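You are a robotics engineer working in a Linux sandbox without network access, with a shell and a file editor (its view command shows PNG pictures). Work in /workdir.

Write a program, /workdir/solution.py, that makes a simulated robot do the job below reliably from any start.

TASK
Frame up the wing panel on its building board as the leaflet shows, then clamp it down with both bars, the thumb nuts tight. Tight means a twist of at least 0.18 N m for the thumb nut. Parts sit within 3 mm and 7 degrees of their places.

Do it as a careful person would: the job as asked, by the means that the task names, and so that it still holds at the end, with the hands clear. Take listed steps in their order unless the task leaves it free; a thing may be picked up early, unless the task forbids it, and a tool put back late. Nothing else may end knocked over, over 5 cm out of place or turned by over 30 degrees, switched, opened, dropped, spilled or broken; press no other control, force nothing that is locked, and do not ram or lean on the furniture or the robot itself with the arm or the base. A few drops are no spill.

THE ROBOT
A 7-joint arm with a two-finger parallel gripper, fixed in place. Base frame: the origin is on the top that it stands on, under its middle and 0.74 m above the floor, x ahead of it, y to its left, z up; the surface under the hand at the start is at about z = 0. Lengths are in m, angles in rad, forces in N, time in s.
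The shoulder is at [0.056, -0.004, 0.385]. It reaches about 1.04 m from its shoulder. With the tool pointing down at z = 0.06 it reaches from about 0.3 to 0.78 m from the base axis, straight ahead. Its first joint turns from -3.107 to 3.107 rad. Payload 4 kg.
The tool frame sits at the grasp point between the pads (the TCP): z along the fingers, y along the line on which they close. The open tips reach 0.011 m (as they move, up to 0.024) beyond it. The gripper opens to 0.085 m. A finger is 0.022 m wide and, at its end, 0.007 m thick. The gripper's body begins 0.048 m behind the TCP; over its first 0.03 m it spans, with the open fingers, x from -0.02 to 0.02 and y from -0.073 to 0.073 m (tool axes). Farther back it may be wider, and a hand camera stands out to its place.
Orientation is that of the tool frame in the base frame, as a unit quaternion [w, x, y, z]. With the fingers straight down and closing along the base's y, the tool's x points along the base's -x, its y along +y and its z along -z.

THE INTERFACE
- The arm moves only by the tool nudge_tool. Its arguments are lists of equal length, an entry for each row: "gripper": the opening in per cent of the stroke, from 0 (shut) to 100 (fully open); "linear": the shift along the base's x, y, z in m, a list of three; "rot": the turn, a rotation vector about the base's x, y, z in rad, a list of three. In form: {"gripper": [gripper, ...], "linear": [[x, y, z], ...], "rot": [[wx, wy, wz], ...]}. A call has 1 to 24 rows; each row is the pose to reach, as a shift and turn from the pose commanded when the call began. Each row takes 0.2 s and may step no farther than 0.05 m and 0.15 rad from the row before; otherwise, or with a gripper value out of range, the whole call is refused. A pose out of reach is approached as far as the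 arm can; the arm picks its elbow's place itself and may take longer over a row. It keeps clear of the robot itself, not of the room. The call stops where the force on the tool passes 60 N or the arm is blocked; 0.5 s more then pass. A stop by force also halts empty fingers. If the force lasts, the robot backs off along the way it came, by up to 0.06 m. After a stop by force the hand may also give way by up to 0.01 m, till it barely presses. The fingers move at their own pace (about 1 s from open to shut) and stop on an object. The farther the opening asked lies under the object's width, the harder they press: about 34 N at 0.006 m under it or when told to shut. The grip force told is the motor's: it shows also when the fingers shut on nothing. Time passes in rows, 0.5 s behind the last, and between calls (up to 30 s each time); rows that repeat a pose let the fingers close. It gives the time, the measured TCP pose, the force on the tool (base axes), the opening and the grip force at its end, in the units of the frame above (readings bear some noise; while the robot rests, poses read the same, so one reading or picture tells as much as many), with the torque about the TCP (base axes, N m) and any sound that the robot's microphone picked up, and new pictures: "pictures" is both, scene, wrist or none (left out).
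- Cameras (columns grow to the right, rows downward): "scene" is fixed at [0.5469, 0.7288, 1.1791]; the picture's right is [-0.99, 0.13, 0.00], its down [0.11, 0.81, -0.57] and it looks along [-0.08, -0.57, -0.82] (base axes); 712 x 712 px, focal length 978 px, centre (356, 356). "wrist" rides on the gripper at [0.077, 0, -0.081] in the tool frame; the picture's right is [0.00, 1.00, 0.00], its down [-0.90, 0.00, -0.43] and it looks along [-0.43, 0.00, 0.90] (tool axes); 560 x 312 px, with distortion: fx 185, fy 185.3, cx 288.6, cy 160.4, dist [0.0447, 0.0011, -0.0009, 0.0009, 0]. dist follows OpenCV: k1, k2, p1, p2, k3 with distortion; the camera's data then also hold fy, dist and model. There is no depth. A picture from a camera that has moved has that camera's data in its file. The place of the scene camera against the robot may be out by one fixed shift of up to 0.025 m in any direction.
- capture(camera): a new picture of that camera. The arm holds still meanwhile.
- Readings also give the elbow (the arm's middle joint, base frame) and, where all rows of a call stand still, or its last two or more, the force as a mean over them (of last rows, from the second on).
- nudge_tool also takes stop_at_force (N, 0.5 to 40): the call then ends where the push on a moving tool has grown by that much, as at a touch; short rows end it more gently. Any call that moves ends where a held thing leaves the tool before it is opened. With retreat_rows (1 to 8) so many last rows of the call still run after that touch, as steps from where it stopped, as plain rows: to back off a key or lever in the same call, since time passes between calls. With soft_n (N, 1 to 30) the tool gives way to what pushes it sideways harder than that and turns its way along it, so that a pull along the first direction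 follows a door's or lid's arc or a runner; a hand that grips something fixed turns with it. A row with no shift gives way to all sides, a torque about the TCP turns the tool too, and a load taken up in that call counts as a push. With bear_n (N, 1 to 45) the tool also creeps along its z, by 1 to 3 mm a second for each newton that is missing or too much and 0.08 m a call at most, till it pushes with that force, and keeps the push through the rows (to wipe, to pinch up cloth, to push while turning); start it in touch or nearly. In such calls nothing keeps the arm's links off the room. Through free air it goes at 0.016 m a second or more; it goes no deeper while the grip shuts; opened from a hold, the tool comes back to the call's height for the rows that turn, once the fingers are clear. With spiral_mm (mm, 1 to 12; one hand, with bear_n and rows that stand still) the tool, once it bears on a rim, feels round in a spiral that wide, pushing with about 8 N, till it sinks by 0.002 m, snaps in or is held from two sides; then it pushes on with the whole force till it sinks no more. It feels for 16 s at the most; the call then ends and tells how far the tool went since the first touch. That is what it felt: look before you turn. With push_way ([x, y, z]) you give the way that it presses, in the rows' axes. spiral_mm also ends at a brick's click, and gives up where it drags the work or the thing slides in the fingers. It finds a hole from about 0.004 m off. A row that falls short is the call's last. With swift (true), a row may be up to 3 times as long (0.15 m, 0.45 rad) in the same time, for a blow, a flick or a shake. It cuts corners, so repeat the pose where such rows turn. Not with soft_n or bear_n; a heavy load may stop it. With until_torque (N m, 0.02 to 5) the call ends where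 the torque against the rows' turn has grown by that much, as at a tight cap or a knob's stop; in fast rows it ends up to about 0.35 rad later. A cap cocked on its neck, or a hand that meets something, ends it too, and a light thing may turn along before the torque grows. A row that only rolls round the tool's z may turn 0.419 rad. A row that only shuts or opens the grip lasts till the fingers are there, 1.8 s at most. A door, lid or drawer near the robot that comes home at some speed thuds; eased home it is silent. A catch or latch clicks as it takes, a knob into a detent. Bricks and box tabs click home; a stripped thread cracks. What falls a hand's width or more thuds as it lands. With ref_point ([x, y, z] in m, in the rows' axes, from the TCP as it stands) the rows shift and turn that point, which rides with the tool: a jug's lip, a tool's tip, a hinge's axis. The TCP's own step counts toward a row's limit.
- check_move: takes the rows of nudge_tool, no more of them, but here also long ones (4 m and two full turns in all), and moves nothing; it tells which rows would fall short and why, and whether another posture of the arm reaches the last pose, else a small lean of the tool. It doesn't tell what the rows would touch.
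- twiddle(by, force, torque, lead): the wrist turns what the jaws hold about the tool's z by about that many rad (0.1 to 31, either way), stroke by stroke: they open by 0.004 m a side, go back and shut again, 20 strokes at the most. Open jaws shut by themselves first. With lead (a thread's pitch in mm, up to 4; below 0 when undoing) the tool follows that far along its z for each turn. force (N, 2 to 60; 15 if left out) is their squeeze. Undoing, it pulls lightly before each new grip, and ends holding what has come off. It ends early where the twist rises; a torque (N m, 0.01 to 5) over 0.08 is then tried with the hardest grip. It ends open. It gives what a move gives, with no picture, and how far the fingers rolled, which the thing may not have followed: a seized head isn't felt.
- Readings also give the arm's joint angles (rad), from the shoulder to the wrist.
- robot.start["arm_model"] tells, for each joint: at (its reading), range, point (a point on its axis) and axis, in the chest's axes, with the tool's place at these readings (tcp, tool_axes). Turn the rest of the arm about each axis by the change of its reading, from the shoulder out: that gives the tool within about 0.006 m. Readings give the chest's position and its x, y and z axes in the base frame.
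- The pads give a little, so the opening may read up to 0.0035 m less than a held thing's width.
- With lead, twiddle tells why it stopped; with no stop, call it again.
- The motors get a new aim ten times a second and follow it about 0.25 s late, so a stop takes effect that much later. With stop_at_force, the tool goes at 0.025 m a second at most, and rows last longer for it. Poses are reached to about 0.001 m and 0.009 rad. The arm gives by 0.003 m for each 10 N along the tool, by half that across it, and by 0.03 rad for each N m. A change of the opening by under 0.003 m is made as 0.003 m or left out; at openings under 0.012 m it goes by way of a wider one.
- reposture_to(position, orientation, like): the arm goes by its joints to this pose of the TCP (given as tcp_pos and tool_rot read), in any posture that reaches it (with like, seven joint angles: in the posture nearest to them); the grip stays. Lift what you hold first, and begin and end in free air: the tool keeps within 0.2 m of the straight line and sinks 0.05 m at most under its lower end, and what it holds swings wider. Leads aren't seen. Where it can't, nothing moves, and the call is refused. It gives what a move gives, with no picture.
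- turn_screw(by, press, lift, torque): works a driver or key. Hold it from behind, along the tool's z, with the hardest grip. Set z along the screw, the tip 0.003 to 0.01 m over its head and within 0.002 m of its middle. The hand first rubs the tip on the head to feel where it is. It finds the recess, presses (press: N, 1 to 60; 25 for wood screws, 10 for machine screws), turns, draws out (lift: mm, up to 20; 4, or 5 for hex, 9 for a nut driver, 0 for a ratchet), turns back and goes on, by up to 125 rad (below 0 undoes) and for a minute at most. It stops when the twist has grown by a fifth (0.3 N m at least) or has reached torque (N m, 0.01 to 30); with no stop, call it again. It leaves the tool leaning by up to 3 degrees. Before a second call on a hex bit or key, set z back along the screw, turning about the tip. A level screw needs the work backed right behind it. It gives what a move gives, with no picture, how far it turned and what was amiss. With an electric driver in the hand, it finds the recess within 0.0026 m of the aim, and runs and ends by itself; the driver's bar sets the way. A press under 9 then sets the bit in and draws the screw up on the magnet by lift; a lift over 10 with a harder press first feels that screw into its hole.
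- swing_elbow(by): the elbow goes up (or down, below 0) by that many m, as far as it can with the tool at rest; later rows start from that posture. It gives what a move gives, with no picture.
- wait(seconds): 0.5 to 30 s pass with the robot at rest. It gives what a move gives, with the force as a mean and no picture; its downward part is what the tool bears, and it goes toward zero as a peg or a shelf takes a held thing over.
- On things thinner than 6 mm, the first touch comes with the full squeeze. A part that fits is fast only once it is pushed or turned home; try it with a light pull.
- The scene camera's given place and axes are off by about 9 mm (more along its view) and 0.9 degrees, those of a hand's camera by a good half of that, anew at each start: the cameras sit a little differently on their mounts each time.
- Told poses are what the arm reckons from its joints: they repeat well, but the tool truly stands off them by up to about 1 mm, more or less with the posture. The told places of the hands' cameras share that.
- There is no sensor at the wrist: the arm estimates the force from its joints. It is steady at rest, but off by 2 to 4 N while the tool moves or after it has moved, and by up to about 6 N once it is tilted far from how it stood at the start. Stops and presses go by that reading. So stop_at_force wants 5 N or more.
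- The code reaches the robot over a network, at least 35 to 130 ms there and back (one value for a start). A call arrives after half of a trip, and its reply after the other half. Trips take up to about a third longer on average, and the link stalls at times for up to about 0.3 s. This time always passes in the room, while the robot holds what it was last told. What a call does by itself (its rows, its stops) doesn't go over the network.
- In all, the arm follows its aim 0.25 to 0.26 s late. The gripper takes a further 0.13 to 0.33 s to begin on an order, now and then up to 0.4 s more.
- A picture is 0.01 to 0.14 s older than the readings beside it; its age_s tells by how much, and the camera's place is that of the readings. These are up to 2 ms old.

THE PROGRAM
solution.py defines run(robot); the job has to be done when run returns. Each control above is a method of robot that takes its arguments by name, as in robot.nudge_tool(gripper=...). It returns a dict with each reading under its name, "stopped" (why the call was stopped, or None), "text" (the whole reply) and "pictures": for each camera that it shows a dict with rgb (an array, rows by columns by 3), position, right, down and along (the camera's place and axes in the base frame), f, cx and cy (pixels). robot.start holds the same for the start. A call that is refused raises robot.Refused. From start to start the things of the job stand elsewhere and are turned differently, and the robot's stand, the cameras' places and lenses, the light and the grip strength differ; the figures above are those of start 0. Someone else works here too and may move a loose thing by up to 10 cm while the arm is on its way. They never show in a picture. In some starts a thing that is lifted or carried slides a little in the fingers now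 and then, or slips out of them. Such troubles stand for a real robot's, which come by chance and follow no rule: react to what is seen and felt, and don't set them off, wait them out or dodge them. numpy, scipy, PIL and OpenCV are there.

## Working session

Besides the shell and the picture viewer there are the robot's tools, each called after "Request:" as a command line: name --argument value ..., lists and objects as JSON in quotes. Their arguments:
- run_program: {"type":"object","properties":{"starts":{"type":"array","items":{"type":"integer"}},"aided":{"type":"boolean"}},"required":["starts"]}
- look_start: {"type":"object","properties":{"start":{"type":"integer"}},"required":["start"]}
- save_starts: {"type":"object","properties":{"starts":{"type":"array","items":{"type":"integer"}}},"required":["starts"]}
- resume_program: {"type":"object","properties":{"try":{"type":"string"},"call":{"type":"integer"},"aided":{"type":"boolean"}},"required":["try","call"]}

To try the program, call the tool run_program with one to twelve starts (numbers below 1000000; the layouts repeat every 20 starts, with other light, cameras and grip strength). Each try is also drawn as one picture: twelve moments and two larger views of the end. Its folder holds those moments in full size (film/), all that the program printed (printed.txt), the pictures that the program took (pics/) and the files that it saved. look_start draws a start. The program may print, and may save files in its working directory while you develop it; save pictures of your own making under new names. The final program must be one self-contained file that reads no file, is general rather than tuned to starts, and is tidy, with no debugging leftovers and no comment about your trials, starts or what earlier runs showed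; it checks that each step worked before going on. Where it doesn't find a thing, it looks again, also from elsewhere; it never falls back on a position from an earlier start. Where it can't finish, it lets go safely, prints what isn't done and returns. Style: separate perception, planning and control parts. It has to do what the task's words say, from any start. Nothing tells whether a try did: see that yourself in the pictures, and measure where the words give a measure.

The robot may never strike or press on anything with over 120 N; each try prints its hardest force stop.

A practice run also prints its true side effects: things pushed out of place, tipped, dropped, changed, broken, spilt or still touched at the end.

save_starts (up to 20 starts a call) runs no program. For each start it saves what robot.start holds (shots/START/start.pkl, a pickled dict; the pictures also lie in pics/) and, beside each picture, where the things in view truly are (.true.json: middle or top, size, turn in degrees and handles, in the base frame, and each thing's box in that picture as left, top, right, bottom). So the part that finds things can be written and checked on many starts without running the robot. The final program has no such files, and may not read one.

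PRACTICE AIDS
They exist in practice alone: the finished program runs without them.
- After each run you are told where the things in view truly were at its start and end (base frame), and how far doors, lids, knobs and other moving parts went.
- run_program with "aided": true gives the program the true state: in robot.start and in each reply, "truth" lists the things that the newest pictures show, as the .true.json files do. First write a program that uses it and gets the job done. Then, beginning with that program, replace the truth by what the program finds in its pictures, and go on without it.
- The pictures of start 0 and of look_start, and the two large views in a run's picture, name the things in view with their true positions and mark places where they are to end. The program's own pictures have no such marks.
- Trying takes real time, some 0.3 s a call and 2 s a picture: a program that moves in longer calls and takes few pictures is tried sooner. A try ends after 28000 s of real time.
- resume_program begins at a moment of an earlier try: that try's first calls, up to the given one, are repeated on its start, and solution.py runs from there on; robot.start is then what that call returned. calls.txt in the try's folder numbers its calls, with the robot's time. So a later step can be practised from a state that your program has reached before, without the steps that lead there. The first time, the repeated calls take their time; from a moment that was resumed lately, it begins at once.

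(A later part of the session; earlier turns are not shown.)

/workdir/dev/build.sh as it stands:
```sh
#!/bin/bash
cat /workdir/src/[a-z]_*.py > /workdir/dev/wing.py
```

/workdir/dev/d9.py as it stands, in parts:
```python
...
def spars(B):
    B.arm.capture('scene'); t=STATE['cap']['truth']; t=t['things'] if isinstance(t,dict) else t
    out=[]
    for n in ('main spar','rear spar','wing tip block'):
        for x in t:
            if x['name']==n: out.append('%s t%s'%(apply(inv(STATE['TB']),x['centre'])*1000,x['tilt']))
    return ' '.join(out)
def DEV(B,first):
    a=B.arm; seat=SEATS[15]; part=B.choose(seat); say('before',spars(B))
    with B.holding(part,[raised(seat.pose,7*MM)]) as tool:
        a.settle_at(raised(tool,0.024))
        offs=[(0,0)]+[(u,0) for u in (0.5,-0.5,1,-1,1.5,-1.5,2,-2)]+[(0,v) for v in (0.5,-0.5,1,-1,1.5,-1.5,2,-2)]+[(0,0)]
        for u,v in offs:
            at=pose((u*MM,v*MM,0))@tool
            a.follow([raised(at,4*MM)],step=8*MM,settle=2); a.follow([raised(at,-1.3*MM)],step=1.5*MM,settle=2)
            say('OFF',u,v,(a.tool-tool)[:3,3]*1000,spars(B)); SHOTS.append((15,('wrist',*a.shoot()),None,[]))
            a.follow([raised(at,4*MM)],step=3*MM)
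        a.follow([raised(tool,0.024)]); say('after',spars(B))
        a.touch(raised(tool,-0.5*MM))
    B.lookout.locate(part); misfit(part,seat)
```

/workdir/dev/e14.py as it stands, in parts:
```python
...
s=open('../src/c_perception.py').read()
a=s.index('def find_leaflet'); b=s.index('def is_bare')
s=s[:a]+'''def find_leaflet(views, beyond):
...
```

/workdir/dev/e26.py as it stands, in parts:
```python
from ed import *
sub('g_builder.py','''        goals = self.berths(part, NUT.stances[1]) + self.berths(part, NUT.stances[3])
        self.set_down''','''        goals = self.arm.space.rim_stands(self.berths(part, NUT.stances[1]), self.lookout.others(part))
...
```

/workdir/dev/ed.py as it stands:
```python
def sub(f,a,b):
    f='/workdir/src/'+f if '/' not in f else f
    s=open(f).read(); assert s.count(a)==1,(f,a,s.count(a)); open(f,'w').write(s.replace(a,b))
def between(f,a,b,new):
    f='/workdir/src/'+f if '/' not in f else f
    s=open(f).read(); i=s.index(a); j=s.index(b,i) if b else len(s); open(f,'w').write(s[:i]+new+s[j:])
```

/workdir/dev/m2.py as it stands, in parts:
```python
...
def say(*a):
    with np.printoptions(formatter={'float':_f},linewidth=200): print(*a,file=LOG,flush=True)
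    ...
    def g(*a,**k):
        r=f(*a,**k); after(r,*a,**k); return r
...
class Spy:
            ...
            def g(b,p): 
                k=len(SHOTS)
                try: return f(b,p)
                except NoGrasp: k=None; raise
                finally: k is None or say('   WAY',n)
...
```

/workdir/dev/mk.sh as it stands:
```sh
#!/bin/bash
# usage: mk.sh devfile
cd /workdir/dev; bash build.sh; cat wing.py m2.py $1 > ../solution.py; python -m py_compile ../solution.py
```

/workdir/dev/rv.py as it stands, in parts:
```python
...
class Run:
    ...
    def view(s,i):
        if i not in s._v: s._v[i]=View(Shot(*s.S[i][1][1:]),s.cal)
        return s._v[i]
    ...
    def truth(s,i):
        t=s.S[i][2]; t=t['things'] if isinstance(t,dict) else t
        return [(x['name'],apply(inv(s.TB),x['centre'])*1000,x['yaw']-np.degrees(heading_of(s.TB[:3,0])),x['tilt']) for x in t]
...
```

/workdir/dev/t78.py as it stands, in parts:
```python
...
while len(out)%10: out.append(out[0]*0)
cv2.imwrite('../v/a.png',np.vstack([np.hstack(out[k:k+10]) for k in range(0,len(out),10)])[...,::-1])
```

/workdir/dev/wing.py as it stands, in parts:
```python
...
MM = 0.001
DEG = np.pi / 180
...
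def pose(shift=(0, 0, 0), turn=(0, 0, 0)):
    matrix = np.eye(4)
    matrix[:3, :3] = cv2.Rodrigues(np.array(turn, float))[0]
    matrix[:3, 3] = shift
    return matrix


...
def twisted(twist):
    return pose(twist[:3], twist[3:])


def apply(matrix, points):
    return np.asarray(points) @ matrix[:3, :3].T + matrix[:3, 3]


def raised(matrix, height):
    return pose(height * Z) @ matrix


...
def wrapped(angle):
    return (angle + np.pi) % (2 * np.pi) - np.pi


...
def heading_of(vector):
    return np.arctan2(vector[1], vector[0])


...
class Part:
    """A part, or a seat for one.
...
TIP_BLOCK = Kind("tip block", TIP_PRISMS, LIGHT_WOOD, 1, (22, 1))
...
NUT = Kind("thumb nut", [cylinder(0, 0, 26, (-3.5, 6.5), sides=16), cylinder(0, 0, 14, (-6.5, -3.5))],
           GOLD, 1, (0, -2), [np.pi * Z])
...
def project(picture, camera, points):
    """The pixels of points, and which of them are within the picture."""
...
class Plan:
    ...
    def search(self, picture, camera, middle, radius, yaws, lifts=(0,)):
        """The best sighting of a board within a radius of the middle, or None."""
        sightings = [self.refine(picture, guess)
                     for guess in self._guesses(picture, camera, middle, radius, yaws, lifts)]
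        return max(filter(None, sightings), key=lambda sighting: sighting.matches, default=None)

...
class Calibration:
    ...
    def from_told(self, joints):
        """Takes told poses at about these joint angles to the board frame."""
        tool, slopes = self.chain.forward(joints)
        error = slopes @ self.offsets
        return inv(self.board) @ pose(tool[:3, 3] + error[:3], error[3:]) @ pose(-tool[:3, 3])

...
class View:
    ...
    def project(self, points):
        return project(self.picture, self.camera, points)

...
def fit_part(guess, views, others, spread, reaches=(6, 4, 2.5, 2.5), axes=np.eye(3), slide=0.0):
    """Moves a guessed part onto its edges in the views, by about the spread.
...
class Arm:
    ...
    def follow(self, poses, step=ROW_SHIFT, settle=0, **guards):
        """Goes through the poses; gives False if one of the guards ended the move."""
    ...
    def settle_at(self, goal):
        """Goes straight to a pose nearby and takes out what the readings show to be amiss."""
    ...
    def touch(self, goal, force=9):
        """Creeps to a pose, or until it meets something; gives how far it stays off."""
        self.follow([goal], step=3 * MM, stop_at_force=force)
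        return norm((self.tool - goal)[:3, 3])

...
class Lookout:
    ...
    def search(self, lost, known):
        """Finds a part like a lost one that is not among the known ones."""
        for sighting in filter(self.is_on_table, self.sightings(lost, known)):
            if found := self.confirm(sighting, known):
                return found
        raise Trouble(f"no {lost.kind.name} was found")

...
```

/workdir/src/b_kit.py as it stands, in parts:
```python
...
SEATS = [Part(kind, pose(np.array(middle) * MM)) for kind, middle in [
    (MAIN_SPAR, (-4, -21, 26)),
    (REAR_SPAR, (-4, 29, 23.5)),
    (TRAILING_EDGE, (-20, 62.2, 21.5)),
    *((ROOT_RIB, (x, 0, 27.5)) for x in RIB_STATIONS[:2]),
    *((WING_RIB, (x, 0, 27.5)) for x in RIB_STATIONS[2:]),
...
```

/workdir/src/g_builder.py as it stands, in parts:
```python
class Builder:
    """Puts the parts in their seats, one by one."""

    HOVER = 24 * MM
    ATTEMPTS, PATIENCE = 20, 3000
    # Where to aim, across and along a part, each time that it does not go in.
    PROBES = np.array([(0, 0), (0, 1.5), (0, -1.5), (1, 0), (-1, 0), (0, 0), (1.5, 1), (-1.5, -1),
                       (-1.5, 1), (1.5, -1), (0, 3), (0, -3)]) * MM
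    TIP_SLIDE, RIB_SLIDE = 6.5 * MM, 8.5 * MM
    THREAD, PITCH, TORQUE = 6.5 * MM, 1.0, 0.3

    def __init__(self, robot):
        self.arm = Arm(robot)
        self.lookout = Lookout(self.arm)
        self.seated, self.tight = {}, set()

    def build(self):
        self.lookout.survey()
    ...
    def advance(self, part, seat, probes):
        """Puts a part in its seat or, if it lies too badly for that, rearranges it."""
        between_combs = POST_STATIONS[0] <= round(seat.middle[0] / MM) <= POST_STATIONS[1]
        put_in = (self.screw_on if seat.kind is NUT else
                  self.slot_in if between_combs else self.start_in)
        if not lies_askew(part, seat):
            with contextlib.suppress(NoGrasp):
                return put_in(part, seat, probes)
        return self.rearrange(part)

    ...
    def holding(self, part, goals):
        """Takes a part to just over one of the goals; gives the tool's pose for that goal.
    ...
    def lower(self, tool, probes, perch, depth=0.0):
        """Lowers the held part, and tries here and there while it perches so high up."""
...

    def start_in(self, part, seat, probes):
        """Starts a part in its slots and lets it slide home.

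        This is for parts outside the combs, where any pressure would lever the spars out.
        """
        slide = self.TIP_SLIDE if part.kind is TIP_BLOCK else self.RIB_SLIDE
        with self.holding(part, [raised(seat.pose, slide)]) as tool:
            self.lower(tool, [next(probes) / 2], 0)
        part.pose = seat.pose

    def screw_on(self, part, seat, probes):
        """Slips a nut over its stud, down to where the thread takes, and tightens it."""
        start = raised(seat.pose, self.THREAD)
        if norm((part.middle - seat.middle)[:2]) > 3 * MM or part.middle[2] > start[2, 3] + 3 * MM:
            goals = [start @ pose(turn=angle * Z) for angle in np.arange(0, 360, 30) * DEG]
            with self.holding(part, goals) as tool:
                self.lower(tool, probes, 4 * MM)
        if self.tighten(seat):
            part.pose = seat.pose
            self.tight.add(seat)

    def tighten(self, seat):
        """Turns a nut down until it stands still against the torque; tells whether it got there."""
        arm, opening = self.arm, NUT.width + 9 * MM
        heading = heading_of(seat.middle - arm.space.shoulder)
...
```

View /workdir/v/a.png

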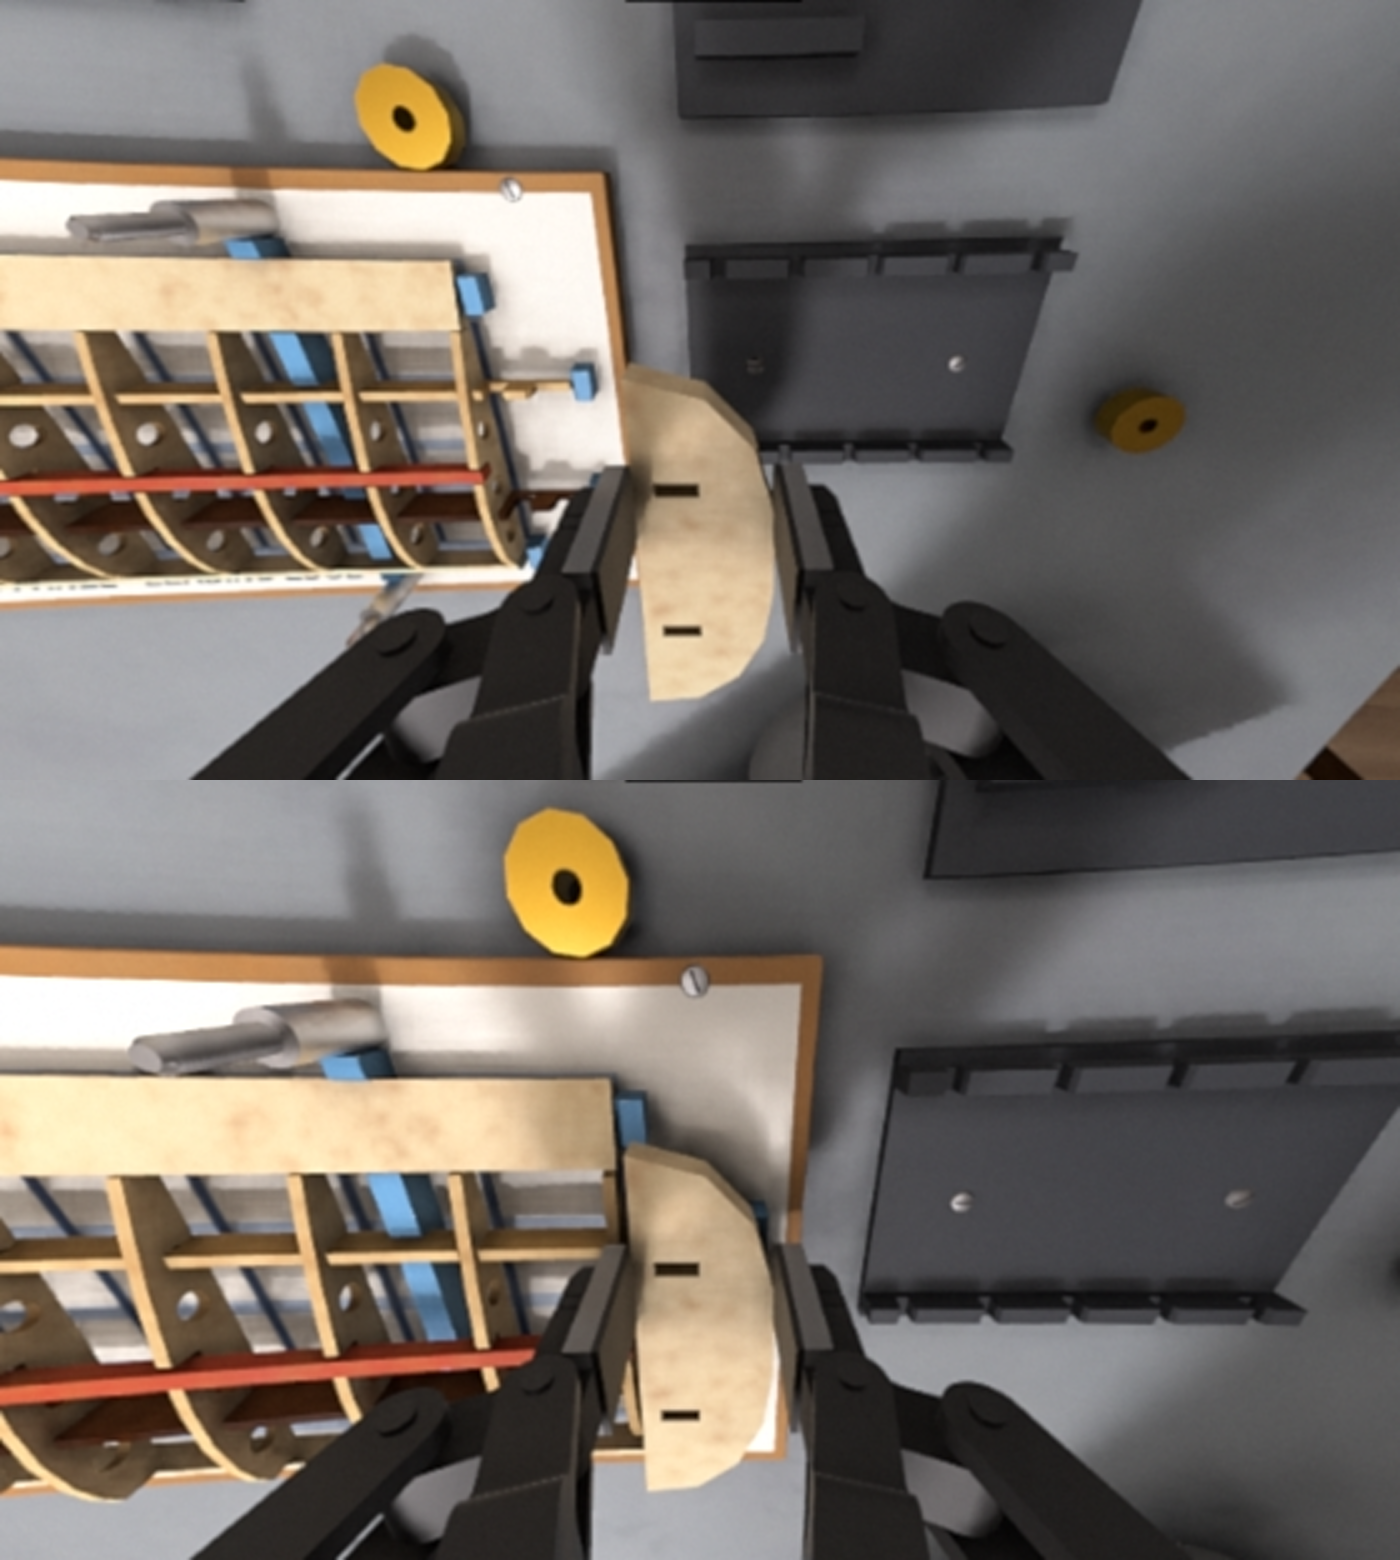

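```bash
cd /workdir/dev; sed -n '/^SEATS/,/^]/p' ../src/b_kit.py | head -40; cat > t85.py <<'EOF'
from rv import *
import sys
R=Run(sys.argv[1]); out=[]
k=int(sys.argv[2]); seat=SEATS[k]
idx=[i for i,s in enumerate(R.S) if s[0] is not None and int(sys.argv[3])<=s[0]<=int(sys.argv[4])]
c3=apply(seat.pose,np.array([0.175,0,0]))
cand=[]
for i in idx:
    v=R.view(i); px,ok=v.project(c3[None]); d=v.eye-c3
    if ok[0] and abs(d[1])/norm(d)>0.3: cand.append((norm(d),i))
for _,i in sorted(cand)[:8]:
    v=R.view(i); S=10; c=v.project(c3)[0].astype(int)
    im=cv2.copyMakeBorder(v.picture['rgb'],100,100,100,100,0)[c[1]+100-20:c[1]+100+20,c[0]+100-35:c[0]+100+35]
    im=cv2.resize(im,None,fx=S,fy=S,interpolation=cv2.INTER_CUBIC).copy()
    for pr in seat.solids:
        for p in v.project(pr.corners)[0]:
            q=((p-c+(35,20)+0.5)*S).astype(int); cv2.circle(im,tuple(map(int,q)),2,(0,255,0),-1)
    cv2.putText(im,'%d %s'%(i,((v.eye-c3)*1000).round()),(2,12),0,0.45,(255,0,0)); out.append(im)
while len(out)%2: out.append(out[0]*0)
cv2.imwrite('../v/a.png',np.vstack([np.hstack(out[k:k+2]) for k in range(0,len(out),2)])[...,::-1])
EOF
python t85.py 032_start102 0 0 14
```

```text
SEATS = [Part(kind, pose(np.array(middle) * MM)) for kind, middle in [
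    (MAIN_SPAR, (-4, -21, 26)),
    (REAR_SPAR, (-4, 29, 23.5)),
    (TRAILING_EDGE, (-20, 62.2, 21.5)),
    *((ROOT_RIB, (x, 0, 27.5)) for x in RIB_STATIONS[:2]),
    *((WING_RIB, (x, 0, 27.5)) for x in RIB_STATIONS[2:]),
    (LEADING_EDGE, (-20, -54, 23.25)),
    (STRINGER, (-20, 0, 32.5)),
    (TIP_BLOCK, (179.4, 3.4, 27)),
    *((BAR, (x, 8, 41)) for x in POST_STATIONS),
    *((NUT, (x, STUD_Y, 51.5)) for x in POST_STATIONS)]]
SEAT_PLAY, SEAT_TURN = 3 * MM, 7 * DEG

BOARD_X, BOARD_Y, BOARD_TOP, BOARD_RIM = (-207, 208), (-84, 99), 12, 4
# Lines printed on the plan, as (place, width).
RIB_LINES = [(x, 3) for x in RIB_STATIONS]
SPAN_LINES = [(-54, 6), (-21, 3), (0, 5), (29, 3), (62.2, 22)]
JIG_BLOCKS = [box((-205, -197.3), (-60, 75), (12, 25)),
              *(box((x - 4, x + 4), (-62.7, 78.6), (12, COMB_TOP)) for x in POST_STATIONS),
              *(box((x, x + 8), (y - 5, y + 5), (12, 25))
                for x, y in ((157.3, -54), (157.3, 62), (189.3, -21), (189.3, 29)))]
POSTS = [cylinder(x, y, diameter, zs) for x in POST_STATIONS
         for y, top in ((PIN_Y, 50), (STUD_Y, STUD_TOP))
         for diameter, zs in ((COLLAR_WIDTH, (12, 37)), (6.5, (37, top)))]
BOARD = placed([box(BOARD_X, BOARD_Y, (-50, BOARD_TOP)), *JIG_BLOCKS, *POSTS])
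# What is as brown as the parts: the board's rim and the lines for the root ribs.
BROWN_PATCHES = placed([
    *(box((x, x + way * BOARD_RIM), BOARD_Y, (0, BOARD_TOP)) for x, way in zip(BOARD_X, (1, -1))),
    *(box(BOARD_X, (y, y + way * BOARD_RIM), (0, BOARD_TOP)) for y, way in zip(BOARD_Y, (1, -1))),
    *(box((x - 1.5, x + 1.5), (-51, 51), (BOARD_TOP - 0.1, BOARD_TOP)) for x in RIB_STATIONS[:2])])
TABLE = placed([box((-2000, 2000), (-2000, 2000), (-50, 0))])
GROUND = Solids(TABLE + BOARD[:1])


def is_over_board(point):
    return BOARD_X[0] < point[0] / MM < BOARD_X[1] and BOARD_Y[0] < point[1] / MM < BOARD_Y[1]


# The piece of rack that goes with a part as it is laid out: how far its plate reaches along and
# across the part, where its two rails cross the part, and how high they stand.Traceback (most recent call last):
  File "/workdir/dev/t85.py", line 16, in <module>
    for p in v.project(pr.corners)[0]:
                       ^^^^^^^^^^
AttributeError: 'tuple' object has no attribute 'corners'
```

View /workdir/v/a.png

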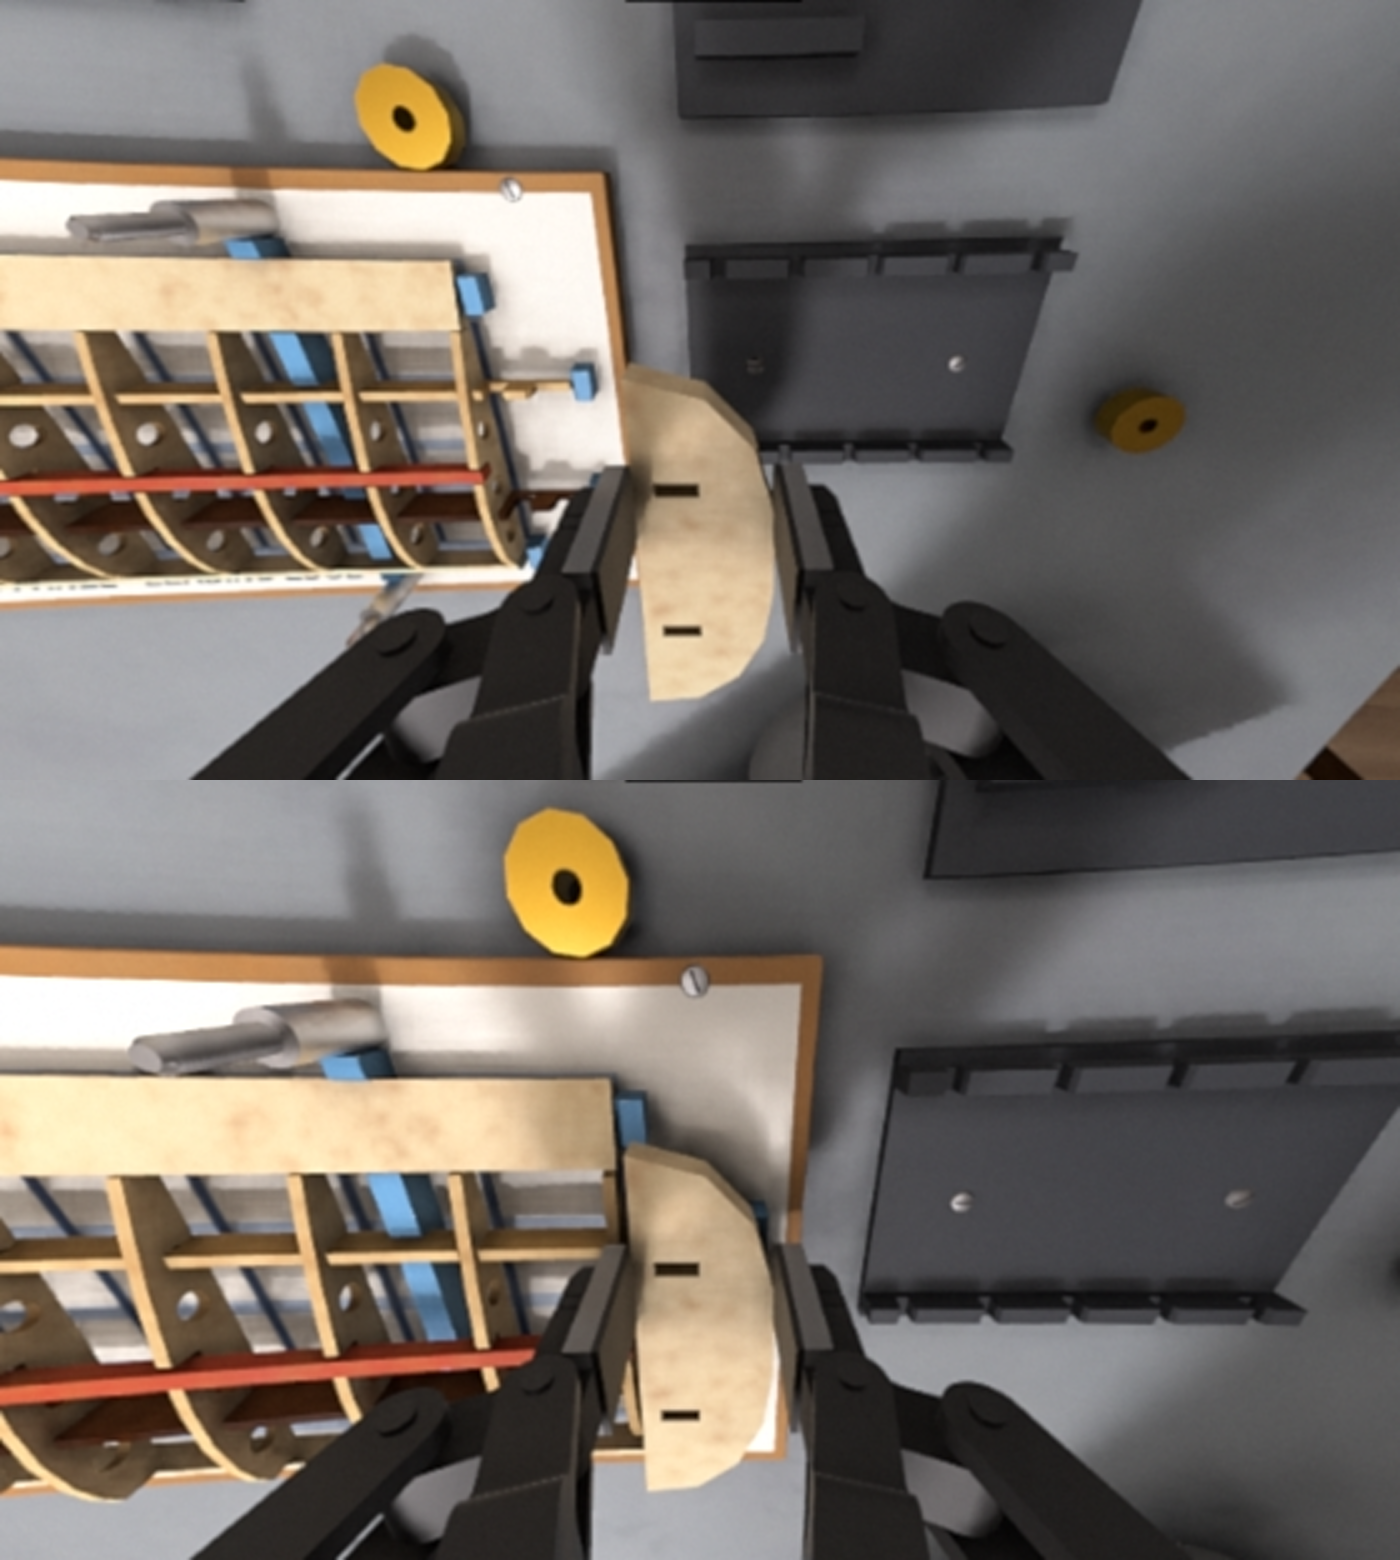

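```bash
cd /workdir/dev; python - <<'EOF'
s=open('t85.py').read().replace("for pr in seat.solids:","for pr in seat.kind.prisms:").replace("v.project(pr.corners)","v.project(apply(seat.pose,pr.corners))")
open('t85.py','w').write(s)
EOF
python t85.py 032_start102 0 0 14
```

```text
(no output)
```

View /workdir/v/a.png

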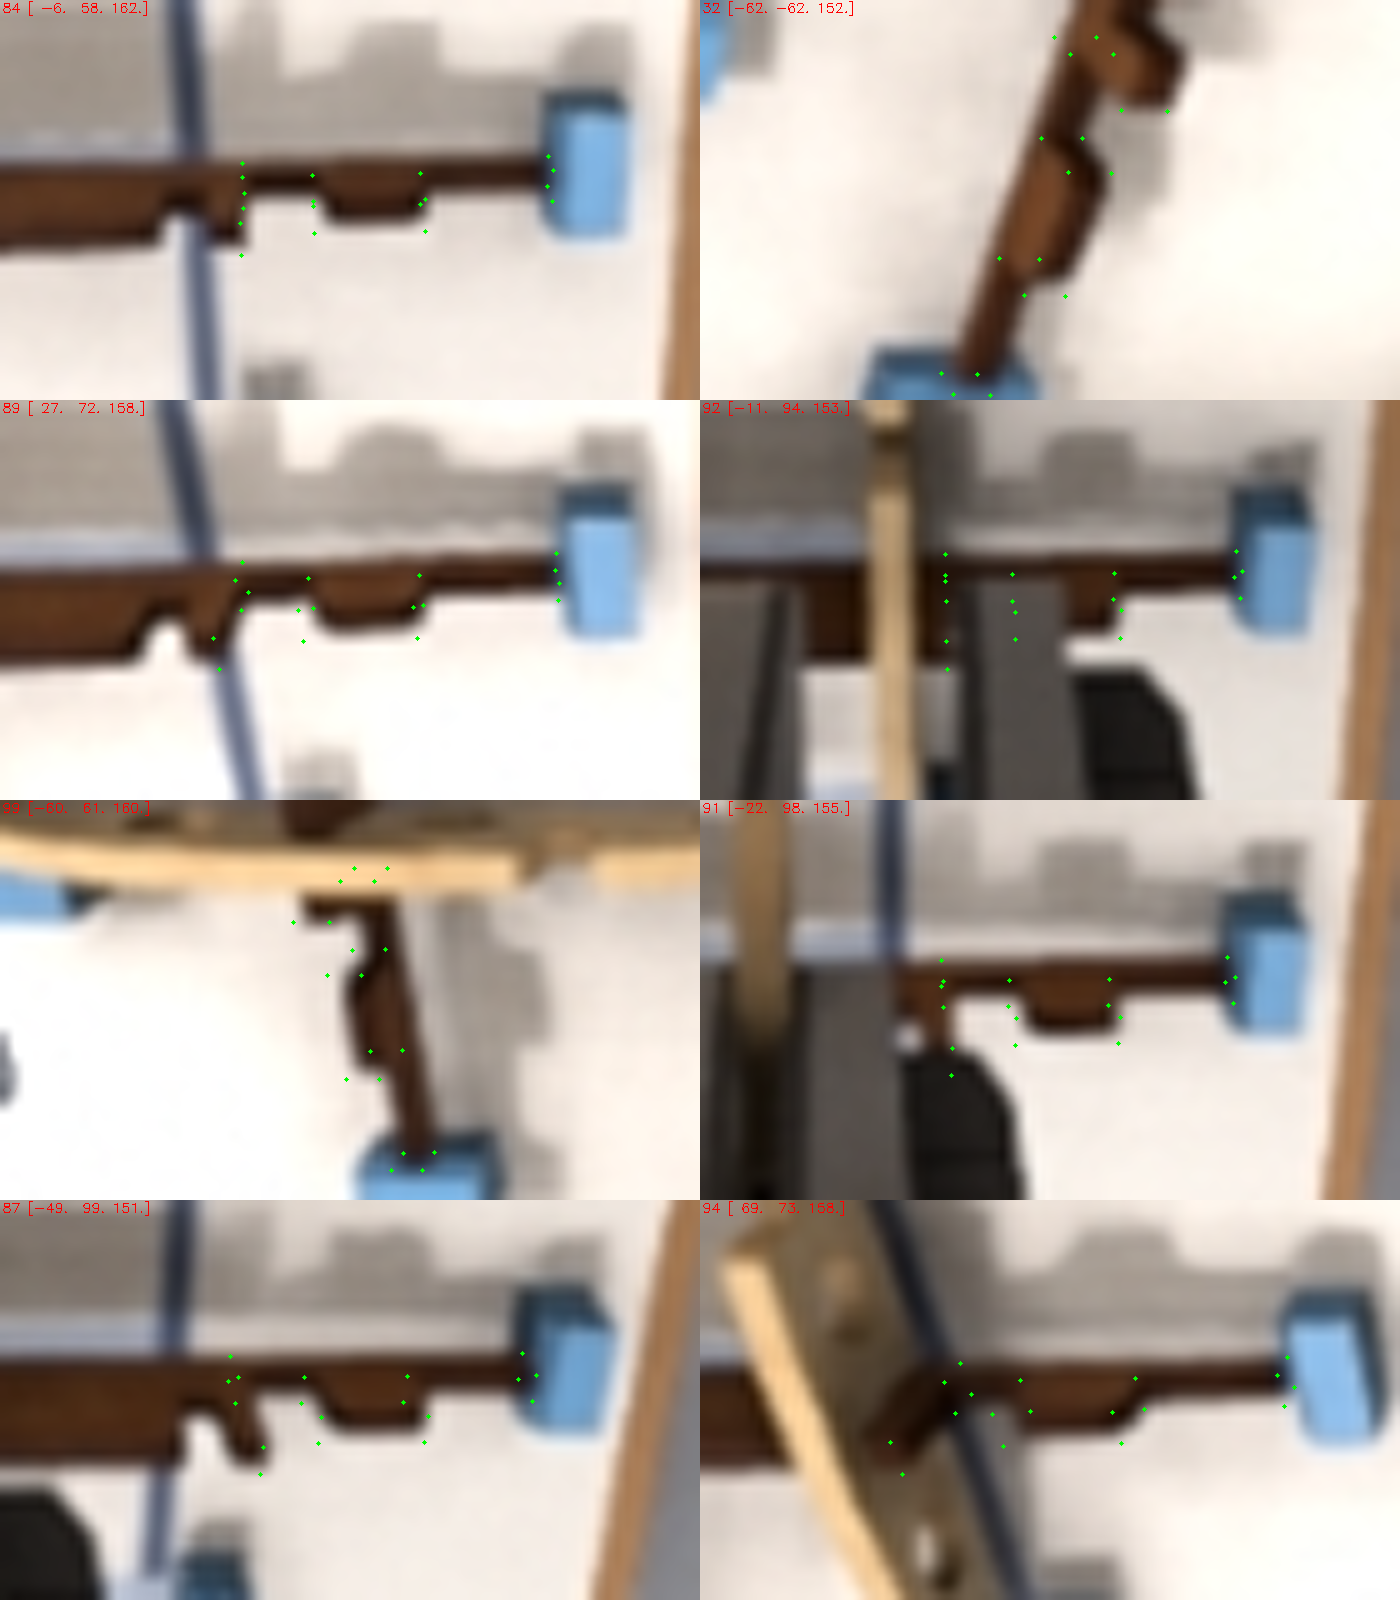

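```bash
cd /workdir/dev; python - <<'EOF'
s=open('d9.py').read()
a=s.index("        a.settle_at(raised(tool,0.024))"); b=s.index("    B.lookout.locate")
s=s[:a]+'''        a.settle_at(pose((3*MM,0,0.024))@tool); a.follow([pose((3*MM,0,2.5*MM))@tool],step=5*MM,settle=1)
        offs=[(u,0) for u in (2.5,2,1.5,1,0.5,0,-0.5)]+[(0.7,v) for v in (0.5,-0.5,1,-1,1.5,-1.5,2,-2)]
        for u,v in offs:
            at=pose((u*MM,v*MM,0))@tool
            a.settle_at(raised(at,2.5*MM)); a.follow([raised(at,-1.3*MM)],step=1.5*MM,settle=2)
            say('OFF',u,v,(a.tool-tool)[:3,3]*1000,spars(B))
            a.follow([raised(at,2.5*MM)],step=3*MM)
        a.settle_at(pose((1.2*MM,0,2.5*MM))@tool); say('after',spars(B))
        a.touch(pose((1.2*MM,0,-0.5*MM))@tool)
'''+s[b:]
open('d9.py','w').write(s)
EOF
bash mk.sh d9.py
```

```text
(no output)
```

Request:
resume_program --try "032_start102" --call 366 --aided true

```text
start 102: the program ran to its end; ended at 656 s after 111 calls; force stops 0; side effects: none; picture: runs/035_start102/film.png
truly, at the start (base frame, m): leading edge strip middle [0.567, -0.015, 0.017], turned -135.0 degrees; main spar middle [0.572, -0.043, 0.02], turned -135.0 degrees; rear spar middle [0.583, -0.063, 0.018], turned -135.0 degrees; top stringer middle [0.614, -0.063, 0.016], turned -135.0 degrees; trailing edge strip middle [0.636, -0.084, 0.016], turned -135.0 degrees; root rib middle [0.698, 0.285, 0.018], turned -135.0 degrees; root rib middle [0.66, 0.247, 0.018], turned -135.0 degrees; wing rib middle [0.717, 0.304, 0.018], turned -135.0 degrees; wing rib middle [0.679, 0.266, 0.018], turned -135.0 degrees; wing rib middle [0.641, 0.228, 0.018], turned -135.0 degrees; wing rib middle [0.296, -0.117, 0.018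], turned -135.0 degrees; wing rib middle [0.277, -0.137, 0.018], turned -135.0 degrees; wing rib middle [0.258, -0.156, 0.018], turned -135.0 degrees; wing rib middle [0.239, -0.175, 0.018], turned -135.0 degrees; wing rib middle [0.219, -0.194, 0.018], turned -135.0 degrees; wing tip block middle [0.388, -0.224, 0.017], turned -139.0 degrees
truly, at the end (base frame, m): leading edge strip middle [0.423, 0.129, 0.023], turned -135.0 degrees; main spar middle [0.435, 0.094, 0.026], turned -135.0 degrees; rear spar middle [0.47, 0.059, 0.024], turned -135.0 degrees; top stringer middle [0.461, 0.091, 0.033], turned -135.0 degrees; trailing edge strip middle [0.505, 0.047, 0.022], turned -135.0 degrees; root rib middle [0.553, 0.182, 0.028], turned -136.0 degrees; root rib middle [0.58, 0.209, 0.028], turned -136.0 degrees; wing rib middle [0.338, -0.033, 0.028], turned -136.0 degrees; wing rib middle [0.499, 0.128, 0.028], turned -136.0 degrees; wing rib middle [0.526, 0.155, 0.028], turned -136.0 degrees; wing rib middle [0.472, 0.101, 0.028], turned -135.0 degrees; wing rib middle [0.445, 0.074, 0.028], turned -136.0 degrees; wing rib middle [0.418, 0.048, 0.028], turned -136.0 degrees; wing rib middle [0.391, 0.021, 0.028], turned -136.0 degrees; wing rib middle [0.364, -0.006, 0.028], turned -135.0 degrees; wing tip block middle [0.322, -0.052, 0.027], turned -136.0 degrees
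```

```bash
cd /workdir/dev; cat ../runs/035_start102/log.txt | grep -v settled | cut -c1-200
```

```text
before [-4.1 -20.6 25.3] t0 [-4.0 28.9 23.3] t0 [254.1 171.0 16.3] t0
   grasp [254.4 170.8 16.8] [-0.0 22.0 23.6 85.9 -0.0 -0.0 48.1 0.0]
   fit take_aim #27 0.98 89 [0.2 0.3 0.0 -0.0 0.0 -0.0] true-est [-0.5 -0.1 -0.5] yaw 0.1 tilt 0.0
   touch [0.3 0.2 0.2] [-0.4 0.2 2.8]  call 9
   shut 35.9
   held #28 [0.0 0.5 0.0 -0.0 0.0 -0.1] true-est [0.6 0.1 -0.1] yaw -0.7 tilt 0.0
OFF 2.5 0 [2.3 0.2 -1.2] [-4.1 -20.6 25.3] t0 [-4.0 28.9 24.3] t1 [181.9 4.1 32.3] t0
OFF 2 0 [1.7 -0.3 -0.7] [-4.1 -20.6 25.3] t0 [-3.3 29.6 23.3] t0 [181.2 3.4 33.3] t0
OFF 1.5 0 [1.6 0.2 -1.6] [-4.1 -20.6 25.3] t0 [-3.3 29.6 24.3] t1 [181.2 3.4 32.3] t0
OFF 1 0 [0.7 -0.4 -0.8] [-4.1 -20.6 25.3] t0 [-3.3 29.6 23.3] t0 [180.5 2.7 32.3] t0
OFF 0.5 0 [0.8 -0.4 -1.6] [-4.1 -20.6 25.3] t0 [-3.3 29.6 23.3] t0 [180.5 2.7 32.3] t0
OFF 0 0 [0.5 0.3 -1.5] [-4.1 -20.6 25.3] t0 [-3.3 29.6 23.3] t0 [179.8 3.4 32.3] t0
OFF -0.5 0 [-0.7 0.1 -0.4] [-4.1 -20.6 25.3] t0 [-4.0 28.9 23.3] t1 [179.1 2.7 33.3] t0
OFF 0.7 0.5 [0.2 0.3 -0.6] [-4.1 -20.6 25.3] t0 [-4.0 28.9 23.3] t0 [179.8 3.4 33.3] t0
OFF 0.7 -0.5 [0.7 -0.6 -1.2] [-4.1 -20.6 26.3] t1 [-4.0 28.9 23.3] t0 [180.5 2.7 32.3] t0
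OFF 0.7 1 [0.8 1.0 -0.9] [-4.1 -20.6 25.3] t0 [-4.0 28.9 23.3] t1 [180.5 4.1 32.3] t0
OFF 0.7 -1 [0.3 -1.0 -1.1] [-4.1 -20.6 26.3] t1 [-4.0 28.9 24.3] t1 [179.8 2.0 32.3] t0
OFF 0.7 1.5 [1.2 1.2 -1.2] [-4.1 -20.6 26.3] t1 [-4.0 28.9 24.3] t1 [180.5 4.1 32.3] t0
OFF 0.7 -1.5 [0.8 -1.5 -1.6] [-4.1 -20.6 27.3] t1 [-4.0 28.9 25.3] t1 [180.5 1.3 32.3] t0
OFF 0.7 2 [0.6 1.9 -0.6] [-4.1 -20.6 25.3] t0 [-4.0 28.9 23.3] t0 [179.8 4.8 33.3] t0
OFF 0.7 -2 [0.8 -1.9 -0.8] [-4.1 -20.6 26.3] t0 [-4.0 28.9 23.3] t1 [180.5 1.3 32.3] t0
after [-4.1 -20.6 25.3] t0 [-4.0 28.9 23.3] t0 [180.5 2.7 36.3] t0
   touch [-0.1 0.3 0.4] [0.0 0.7 1.2]  call 104
   fit locate #31 0.94 124 [179.2 2.9 27.0 -0.0 -0.0 -1.5] stance 0 true-est [-0.1 -0.3 -0.7] yaw 0.4 tilt 0.0
   misfit 1.6 x [-0.2 -0.5 0.0 -0.0 -0.0 -1.5] | seat true-est [-0.3 -0.7 -0.7] yaw -1.0 tilt 0.0
```

```bash
cd /workdir/dev; cat > e28.py <<'EOF'
from ed import *
sub('g_builder.py','''    TIP_SLIDE, RIB_SLIDE = 6.5 * MM, 8.5 * MM
''','''    # Where the parts that slide home by themselves are let go, from their seats.
    RIB_START, TIP_START = pose(8.5 * MM * Z), pose((0.6 * MM, 0, 6.5 * MM))
''')
sub('g_builder.py','''        put_in = (self.screw_on if seat.kind is NUT else
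                  self.slot_in if between_combs else self.start_in)
''','''        put_in = {NUT: self.screw_on, TIP_BLOCK: self.peg_on}.get(
            seat.kind, self.slot_in if between_combs else self.start_in)
''')
between('g_builder.py','    def start_in(','    def screw_on(','''    def start_in(self, part, seat, probes):
        """Starts a rib in its slots and lets it slide home.

        This is for ribs outside the combs, where any pressure would lever the spars out.
        """
        with self.holding(part, [self.RIB_START @ seat.pose]) as tool:
            self.lower(tool, [next(probes) / 2], 0)
        part.pose = seat.pose

    def peg_on(self, part, seat, probes):
        """Starts the tip block on its tenons and lets it slide home.

        It comes down wide of the main spar's shoulder, which stands higher than the tenons.
        """
        arm, wide = self.arm, pose(3 * MM * X)
        with self.holding(part, [self.TIP_START @ seat.pose]) as tool:
            aim = pose((*next(probes) / 2, 0)) @ tool
            arm.settle_at(wide @ raised(aim, self.HOVER))
            arm.follow([wide @ raised(aim, 3 * MM)], step=5 * MM, settle=1)
            arm.settle_at(raised(aim, 3 * MM))
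            arm.touch(aim, 12)
        part.pose = seat.pose

''')
EOF
python e28.py; bash build.sh
cat > t86.py <<'EOF'
from rv import *
import glob,re
rows=[]
V={'cur':(0.1,0.02),'z':(0.7,0.02),'zp':(0.7,0.7),'z2':(2,0.02)}
for f in sorted(glob.glob('/workdir/runs/0[23]*/log.txt')):
    name=f.split('/')[3]
    if int(name[:3]) not in(22,29,33): continue
    on=False; R=None; base=[]; mine=[]
    for l in open(f):
        m=re.match(r'(\d+) [a-z]',l)
        if m: on=m.group(1)=='15'
        if not on: continue
        nums=lambda k=0:np.array(re.findall(r'\[([^\]]*)\]',l)[k].split(),float)
        if l.startswith('   grasp'): g=nums(1); gp=nums(0)
        if l.startswith('   touch'): t=nums()
        if l.startswith('   held') and 'true-est' in l:
            R=R or Run(name); i=int(re.search(r'#(\d+)',l).group(1)); slide=nums(); te=nums(1)
            if abs(slide[1])>3 or abs(g[1]-22.5)>2: continue
            tr=[x for x in R.truth(i) if x[0]=='wing tip block'][0]; v=R.view(i)
            est=pose((tr[1]-te)*MM); nominal=est@inv(twisted(np.r_[slide[:3]*MM,0,0,0]))
            tool=R.cal.from_told(R.S[i][1][3])@R.S[i][1][2]
            nominal[:3,:3]=pose(turn=wrapped(2*(heading_of(tool[:3,0])-np.pi/2))/2*Z)[:3,:3]
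            others=[Part(s.kind,s.pose) for s in SEATS[:15]]; out=[tr[1]-nominal[:3,3]*1000]
            for z,p in V.values():
                sp=np.r_[0.4*MM,3.1*MM,z*MM,p*DEG,0.02*DEG,1.5*DEG]
                fit=fit_part(Part(TIP_BLOCK,nominal),[v],others,sp,(9,5,2.5)); out.append(tr[1]-fit.part.middle*1000)
            mine.append(out)
    if mine: print(name,len(mine),np.mean(mine,axis=0)[:,1]); rows+=[(name,m) for m in mine]
A=np.array([m for _,m in rows]); print(len(A)); print('mean',A.mean(0)); print('std',A.std(0))
B=np.array([m-np.mean([k for n2,k in rows if n2==n],axis=0) for n,m in rows if sum(n2==n for n2,_ in rows)>3]); print('within',B.std(0))
EOF
python t86.py
```

```text
022_start12 1 [-0.6   0.15 -0.44 -0.06 -1.55]
022_start15 1 [ 0.    0.12 -0.16 -0.08 -0.42]
022_start16 1 [ 1.3   0.8   0.22  0.42 -0.25]
022_start4 1 [-0.9  -0.09 -0.32 -0.21 -0.62]
022_start7 1 [ 0.3   0.36  0.14  0.25 -0.11]
029_start20 1 [0.9  0.9  0.53 0.65 0.19]
029_start21 2 [0.1  0.53 0.32 0.45 0.09]
029_start44 3 [-0.13  0.18 -0.11 -0.03 -0.38]
029_start45 2 [0.95 0.95 0.59 0.82 0.02]
029_start49 1 [-0.7  -0.6  -0.78 -0.73 -0.96]
029_start52 1 [-0.2  -0.93 -1.11 -1.08 -1.33]
033_start20 12 [ 0.24  0.62  0.29  0.4  -0.12]
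033_start23 1 [0.6  0.37 0.24 0.34 0.12]
033_start25 4 [-0.2   0.24 -0.09  0.08 -0.42]
033_start28 4 [-0.2  -0.86 -1.11 -1.1  -1.37]
36
mean [[ 0.08  0.1   0.12]
 [-0.12  0.26  0.1 ]
 [-0.11 -0.04 -0.29]
 [-0.1   0.07 -0.08]
 [-0.09 -0.4  -0.75]]
std [[0.53 0.59 0.4 ]
 [0.53 0.69 0.4 ]
 [0.51 0.63 0.37]
 [0.52 0.67 0.38]
 [0.5  0.61 0.53]]
within [[0.27 0.49 0.46]
 [0.3  0.55 0.46]
 [0.29 0.46 0.4 ]
 [0.29 0.49 0.41]
 [0.29 0.44 0.48]]
```

```bash
cd /workdir/dev; awk 'length>104{print FILENAME": "FNR": "length}' ../src/*.py; python -m pyflakes wing.py 2>&1 | head; python -m pycodestyle --max-line-length=104 wing.py 2>&1 | head -20; sed -n 1,40p ../src/a_geometry.py; grep -n "^# ====" -B3 -A4 wing.py | head -60
```

```text
../src/a_geometry.py: 177: 105
../src/c_perception.py: 340: 106
../src/c_perception.py: 358: 107
../src/d_planning.py: 220: 108
../src/f_lookout.py: 110: 105
../src/f_lookout.py: 143: 106
python3.13: No module named pyflakes
python3.13: No module named pycodestyle
"""Frames up the wing panel on its building board, then clamps it with two bars and thumb nuts.

Poses are 4x4 matrices in the board frame: x along the span toward the tip, y toward the trailing
edge, z up from the table. Outlines and sizes of the kit are written in millimetres.
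"""
import contextlib
import functools
import itertools
from collections import namedtuple
from dataclasses import dataclass

import cv2
import numpy as np
from numpy.linalg import inv, norm
from scipy import ndimage
from scipy.optimize import least_squares
from scipy.spatial import ConvexHull
from scipy.spatial.transform import Rotation

MM = 0.001
DEG = np.pi / 180
X, Y, Z = np.eye(3)
FLAT = X + Y


class Trouble(Exception):
    """A step could not be done."""


class Setback(Trouble):
    """An attempt went wrong, and another may be made."""


# ======================================================================================
# Geometry
# ======================================================================================

def pose(shift=(0, 0, 0), turn=(0, 0, 0)):
    matrix = np.eye(4)
    matrix[:3, :3] = cv2.Rodrigues(np.array(turn, float))[0]
31-    """An attempt went wrong, and another may be made."""
32-
33-
34:# ======================================================================================
35-# Geometry
36:# ======================================================================================
37-
38-def pose(shift=(0, 0, 0), turn=(0, 0, 0)):
39-    matrix = np.eye(4)
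40-    matrix[:3, :3] = cv2.Rodrigues(np.array(turn, float))[0]
--
192-
193-
194-
195:# ======================================================================================
196-# The kit, the workplace and the hand
197:# ======================================================================================
198-
199-# A way for a part to rest: turn takes its frame to one with z up, in which the rest is given.
200-Stance = namedtuple("Stance", "turn length width height hold")
201-
--
446-    """The space between the pads."""
447-    inner, tip = opening / 2 / MM, tip_reach(opening) / MM
448-    return [box((-11, 11), (-inner, inner), (tip - 38, tip))]
449:# ======================================================================================
450-# Perception
451:# ======================================================================================
452-
453-# A picture from the hand, with the tool's told pose, the joint angles and the opening beside it.
454-Shot = namedtuple("Shot", "picture tool joints opening")
455-
--
1089-    return np.isnan(steps).mean() < 0.05 and not (steps > 0.07).any()
1090-
1091-
1092:# ======================================================================================
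1093-# Planning
1094:# ======================================================================================
1095-
1096-class Chain:
1097-    """The arm's kinematics, in the base frame."""
1098-
--
1514-        return (tool_pose(foot + 0.5 * outward + 0.25 * Z, heading),
1515-                tool_pose(foot + 0.77 * outward + 0.33 * Z, heading, tilt))
1516-
1517:# ======================================================================================
1518-# Control
1519:# ======================================================================================
1520-
1521-class FellShort(Setback):
1522-    """The arm did not get to its aim."""
1523-
```

```bash
cd /workdir/dev; cat > build.sh <<'EOF'
#!/bin/bash
python - <<'PY'
import glob
open('/workdir/dev/wing.py','w').write('\n\n\n'.join(open(f).read().strip('\n') for f in sorted(glob.glob('/workdir/src/[a-z]_*.py')))+'\n')
PY
EOF
for s in a_geometry.py:177 c_perception.py:340 c_perception.py:358 d_planning.py:220 f_lookout.py:110 f_lookout.py:143; do f=${s%:*}; n=${s#*:}; sed -n "$((n-2)),$((n+1))p" ../src/$f; echo --; done
```

```text
                normals = prism.normals @ at[:3, :3].T
                ours = (self.normals[near] @ corners.T).min(axis=2) - self.levels[near]
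                theirs = (self.corners[near] @ normals.T).min(axis=1) - (corners @ normals.T).max(axis=0)
                gaps.append(np.maximum(ours.max(axis=1), theirs.max(axis=1)).min())
--
        change = colours[:, 0] - colours[:, -1]
        middle = colours[:, 1:-1].mean(axis=1) - colours[:, [0, -1]].mean(axis=1)
        return np.clip(3 * (middle * change).sum(axis=1) / (norm(change, axis=1) ** 2 + 0.003), -0.5, 0.5)

--
    things = Solids(TABLE + BOARD + solids_of(others))
    spine = apply(part.pose, np.linspace(*part.kind.ends, 20))
    return things.contain(spine, MM / 2).mean() < 0.5 and things.gap(part.kind.prisms, part.pose) < 20 * MM

--
        if not self.SPAN[0] < span < self.SPAN[1] or abs(roll) > self.ROLL:
            return False
        droop = np.arccos((self.forearm ** 2 + span ** 2 - self.upper_arm ** 2) / (2 * self.forearm * span))
        pitch = np.arcsin((apply(tool, WRIST) - self.shoulder)[2] / span) - droop
--

    def sightings(self, lost, known):
        """What looks like a lost part, other than the known ones: near its last place, then all over."""
        views, near = list(self.latest_views), lost.middle
--
        along *= np.sign(along @ self.arm.tool[:3, 0]) or 1
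        reach = kind.length / 2 - 0.02
        looks = [(reach, 1), (reach, -1), (-reach, -1), (-reach, 1)] if reach > 0.1 else [(0, 1), (0, -1)]
        return self.views_of((part.middle + shift * along + side * 0.09 * np.cross(Z, along),
--
```

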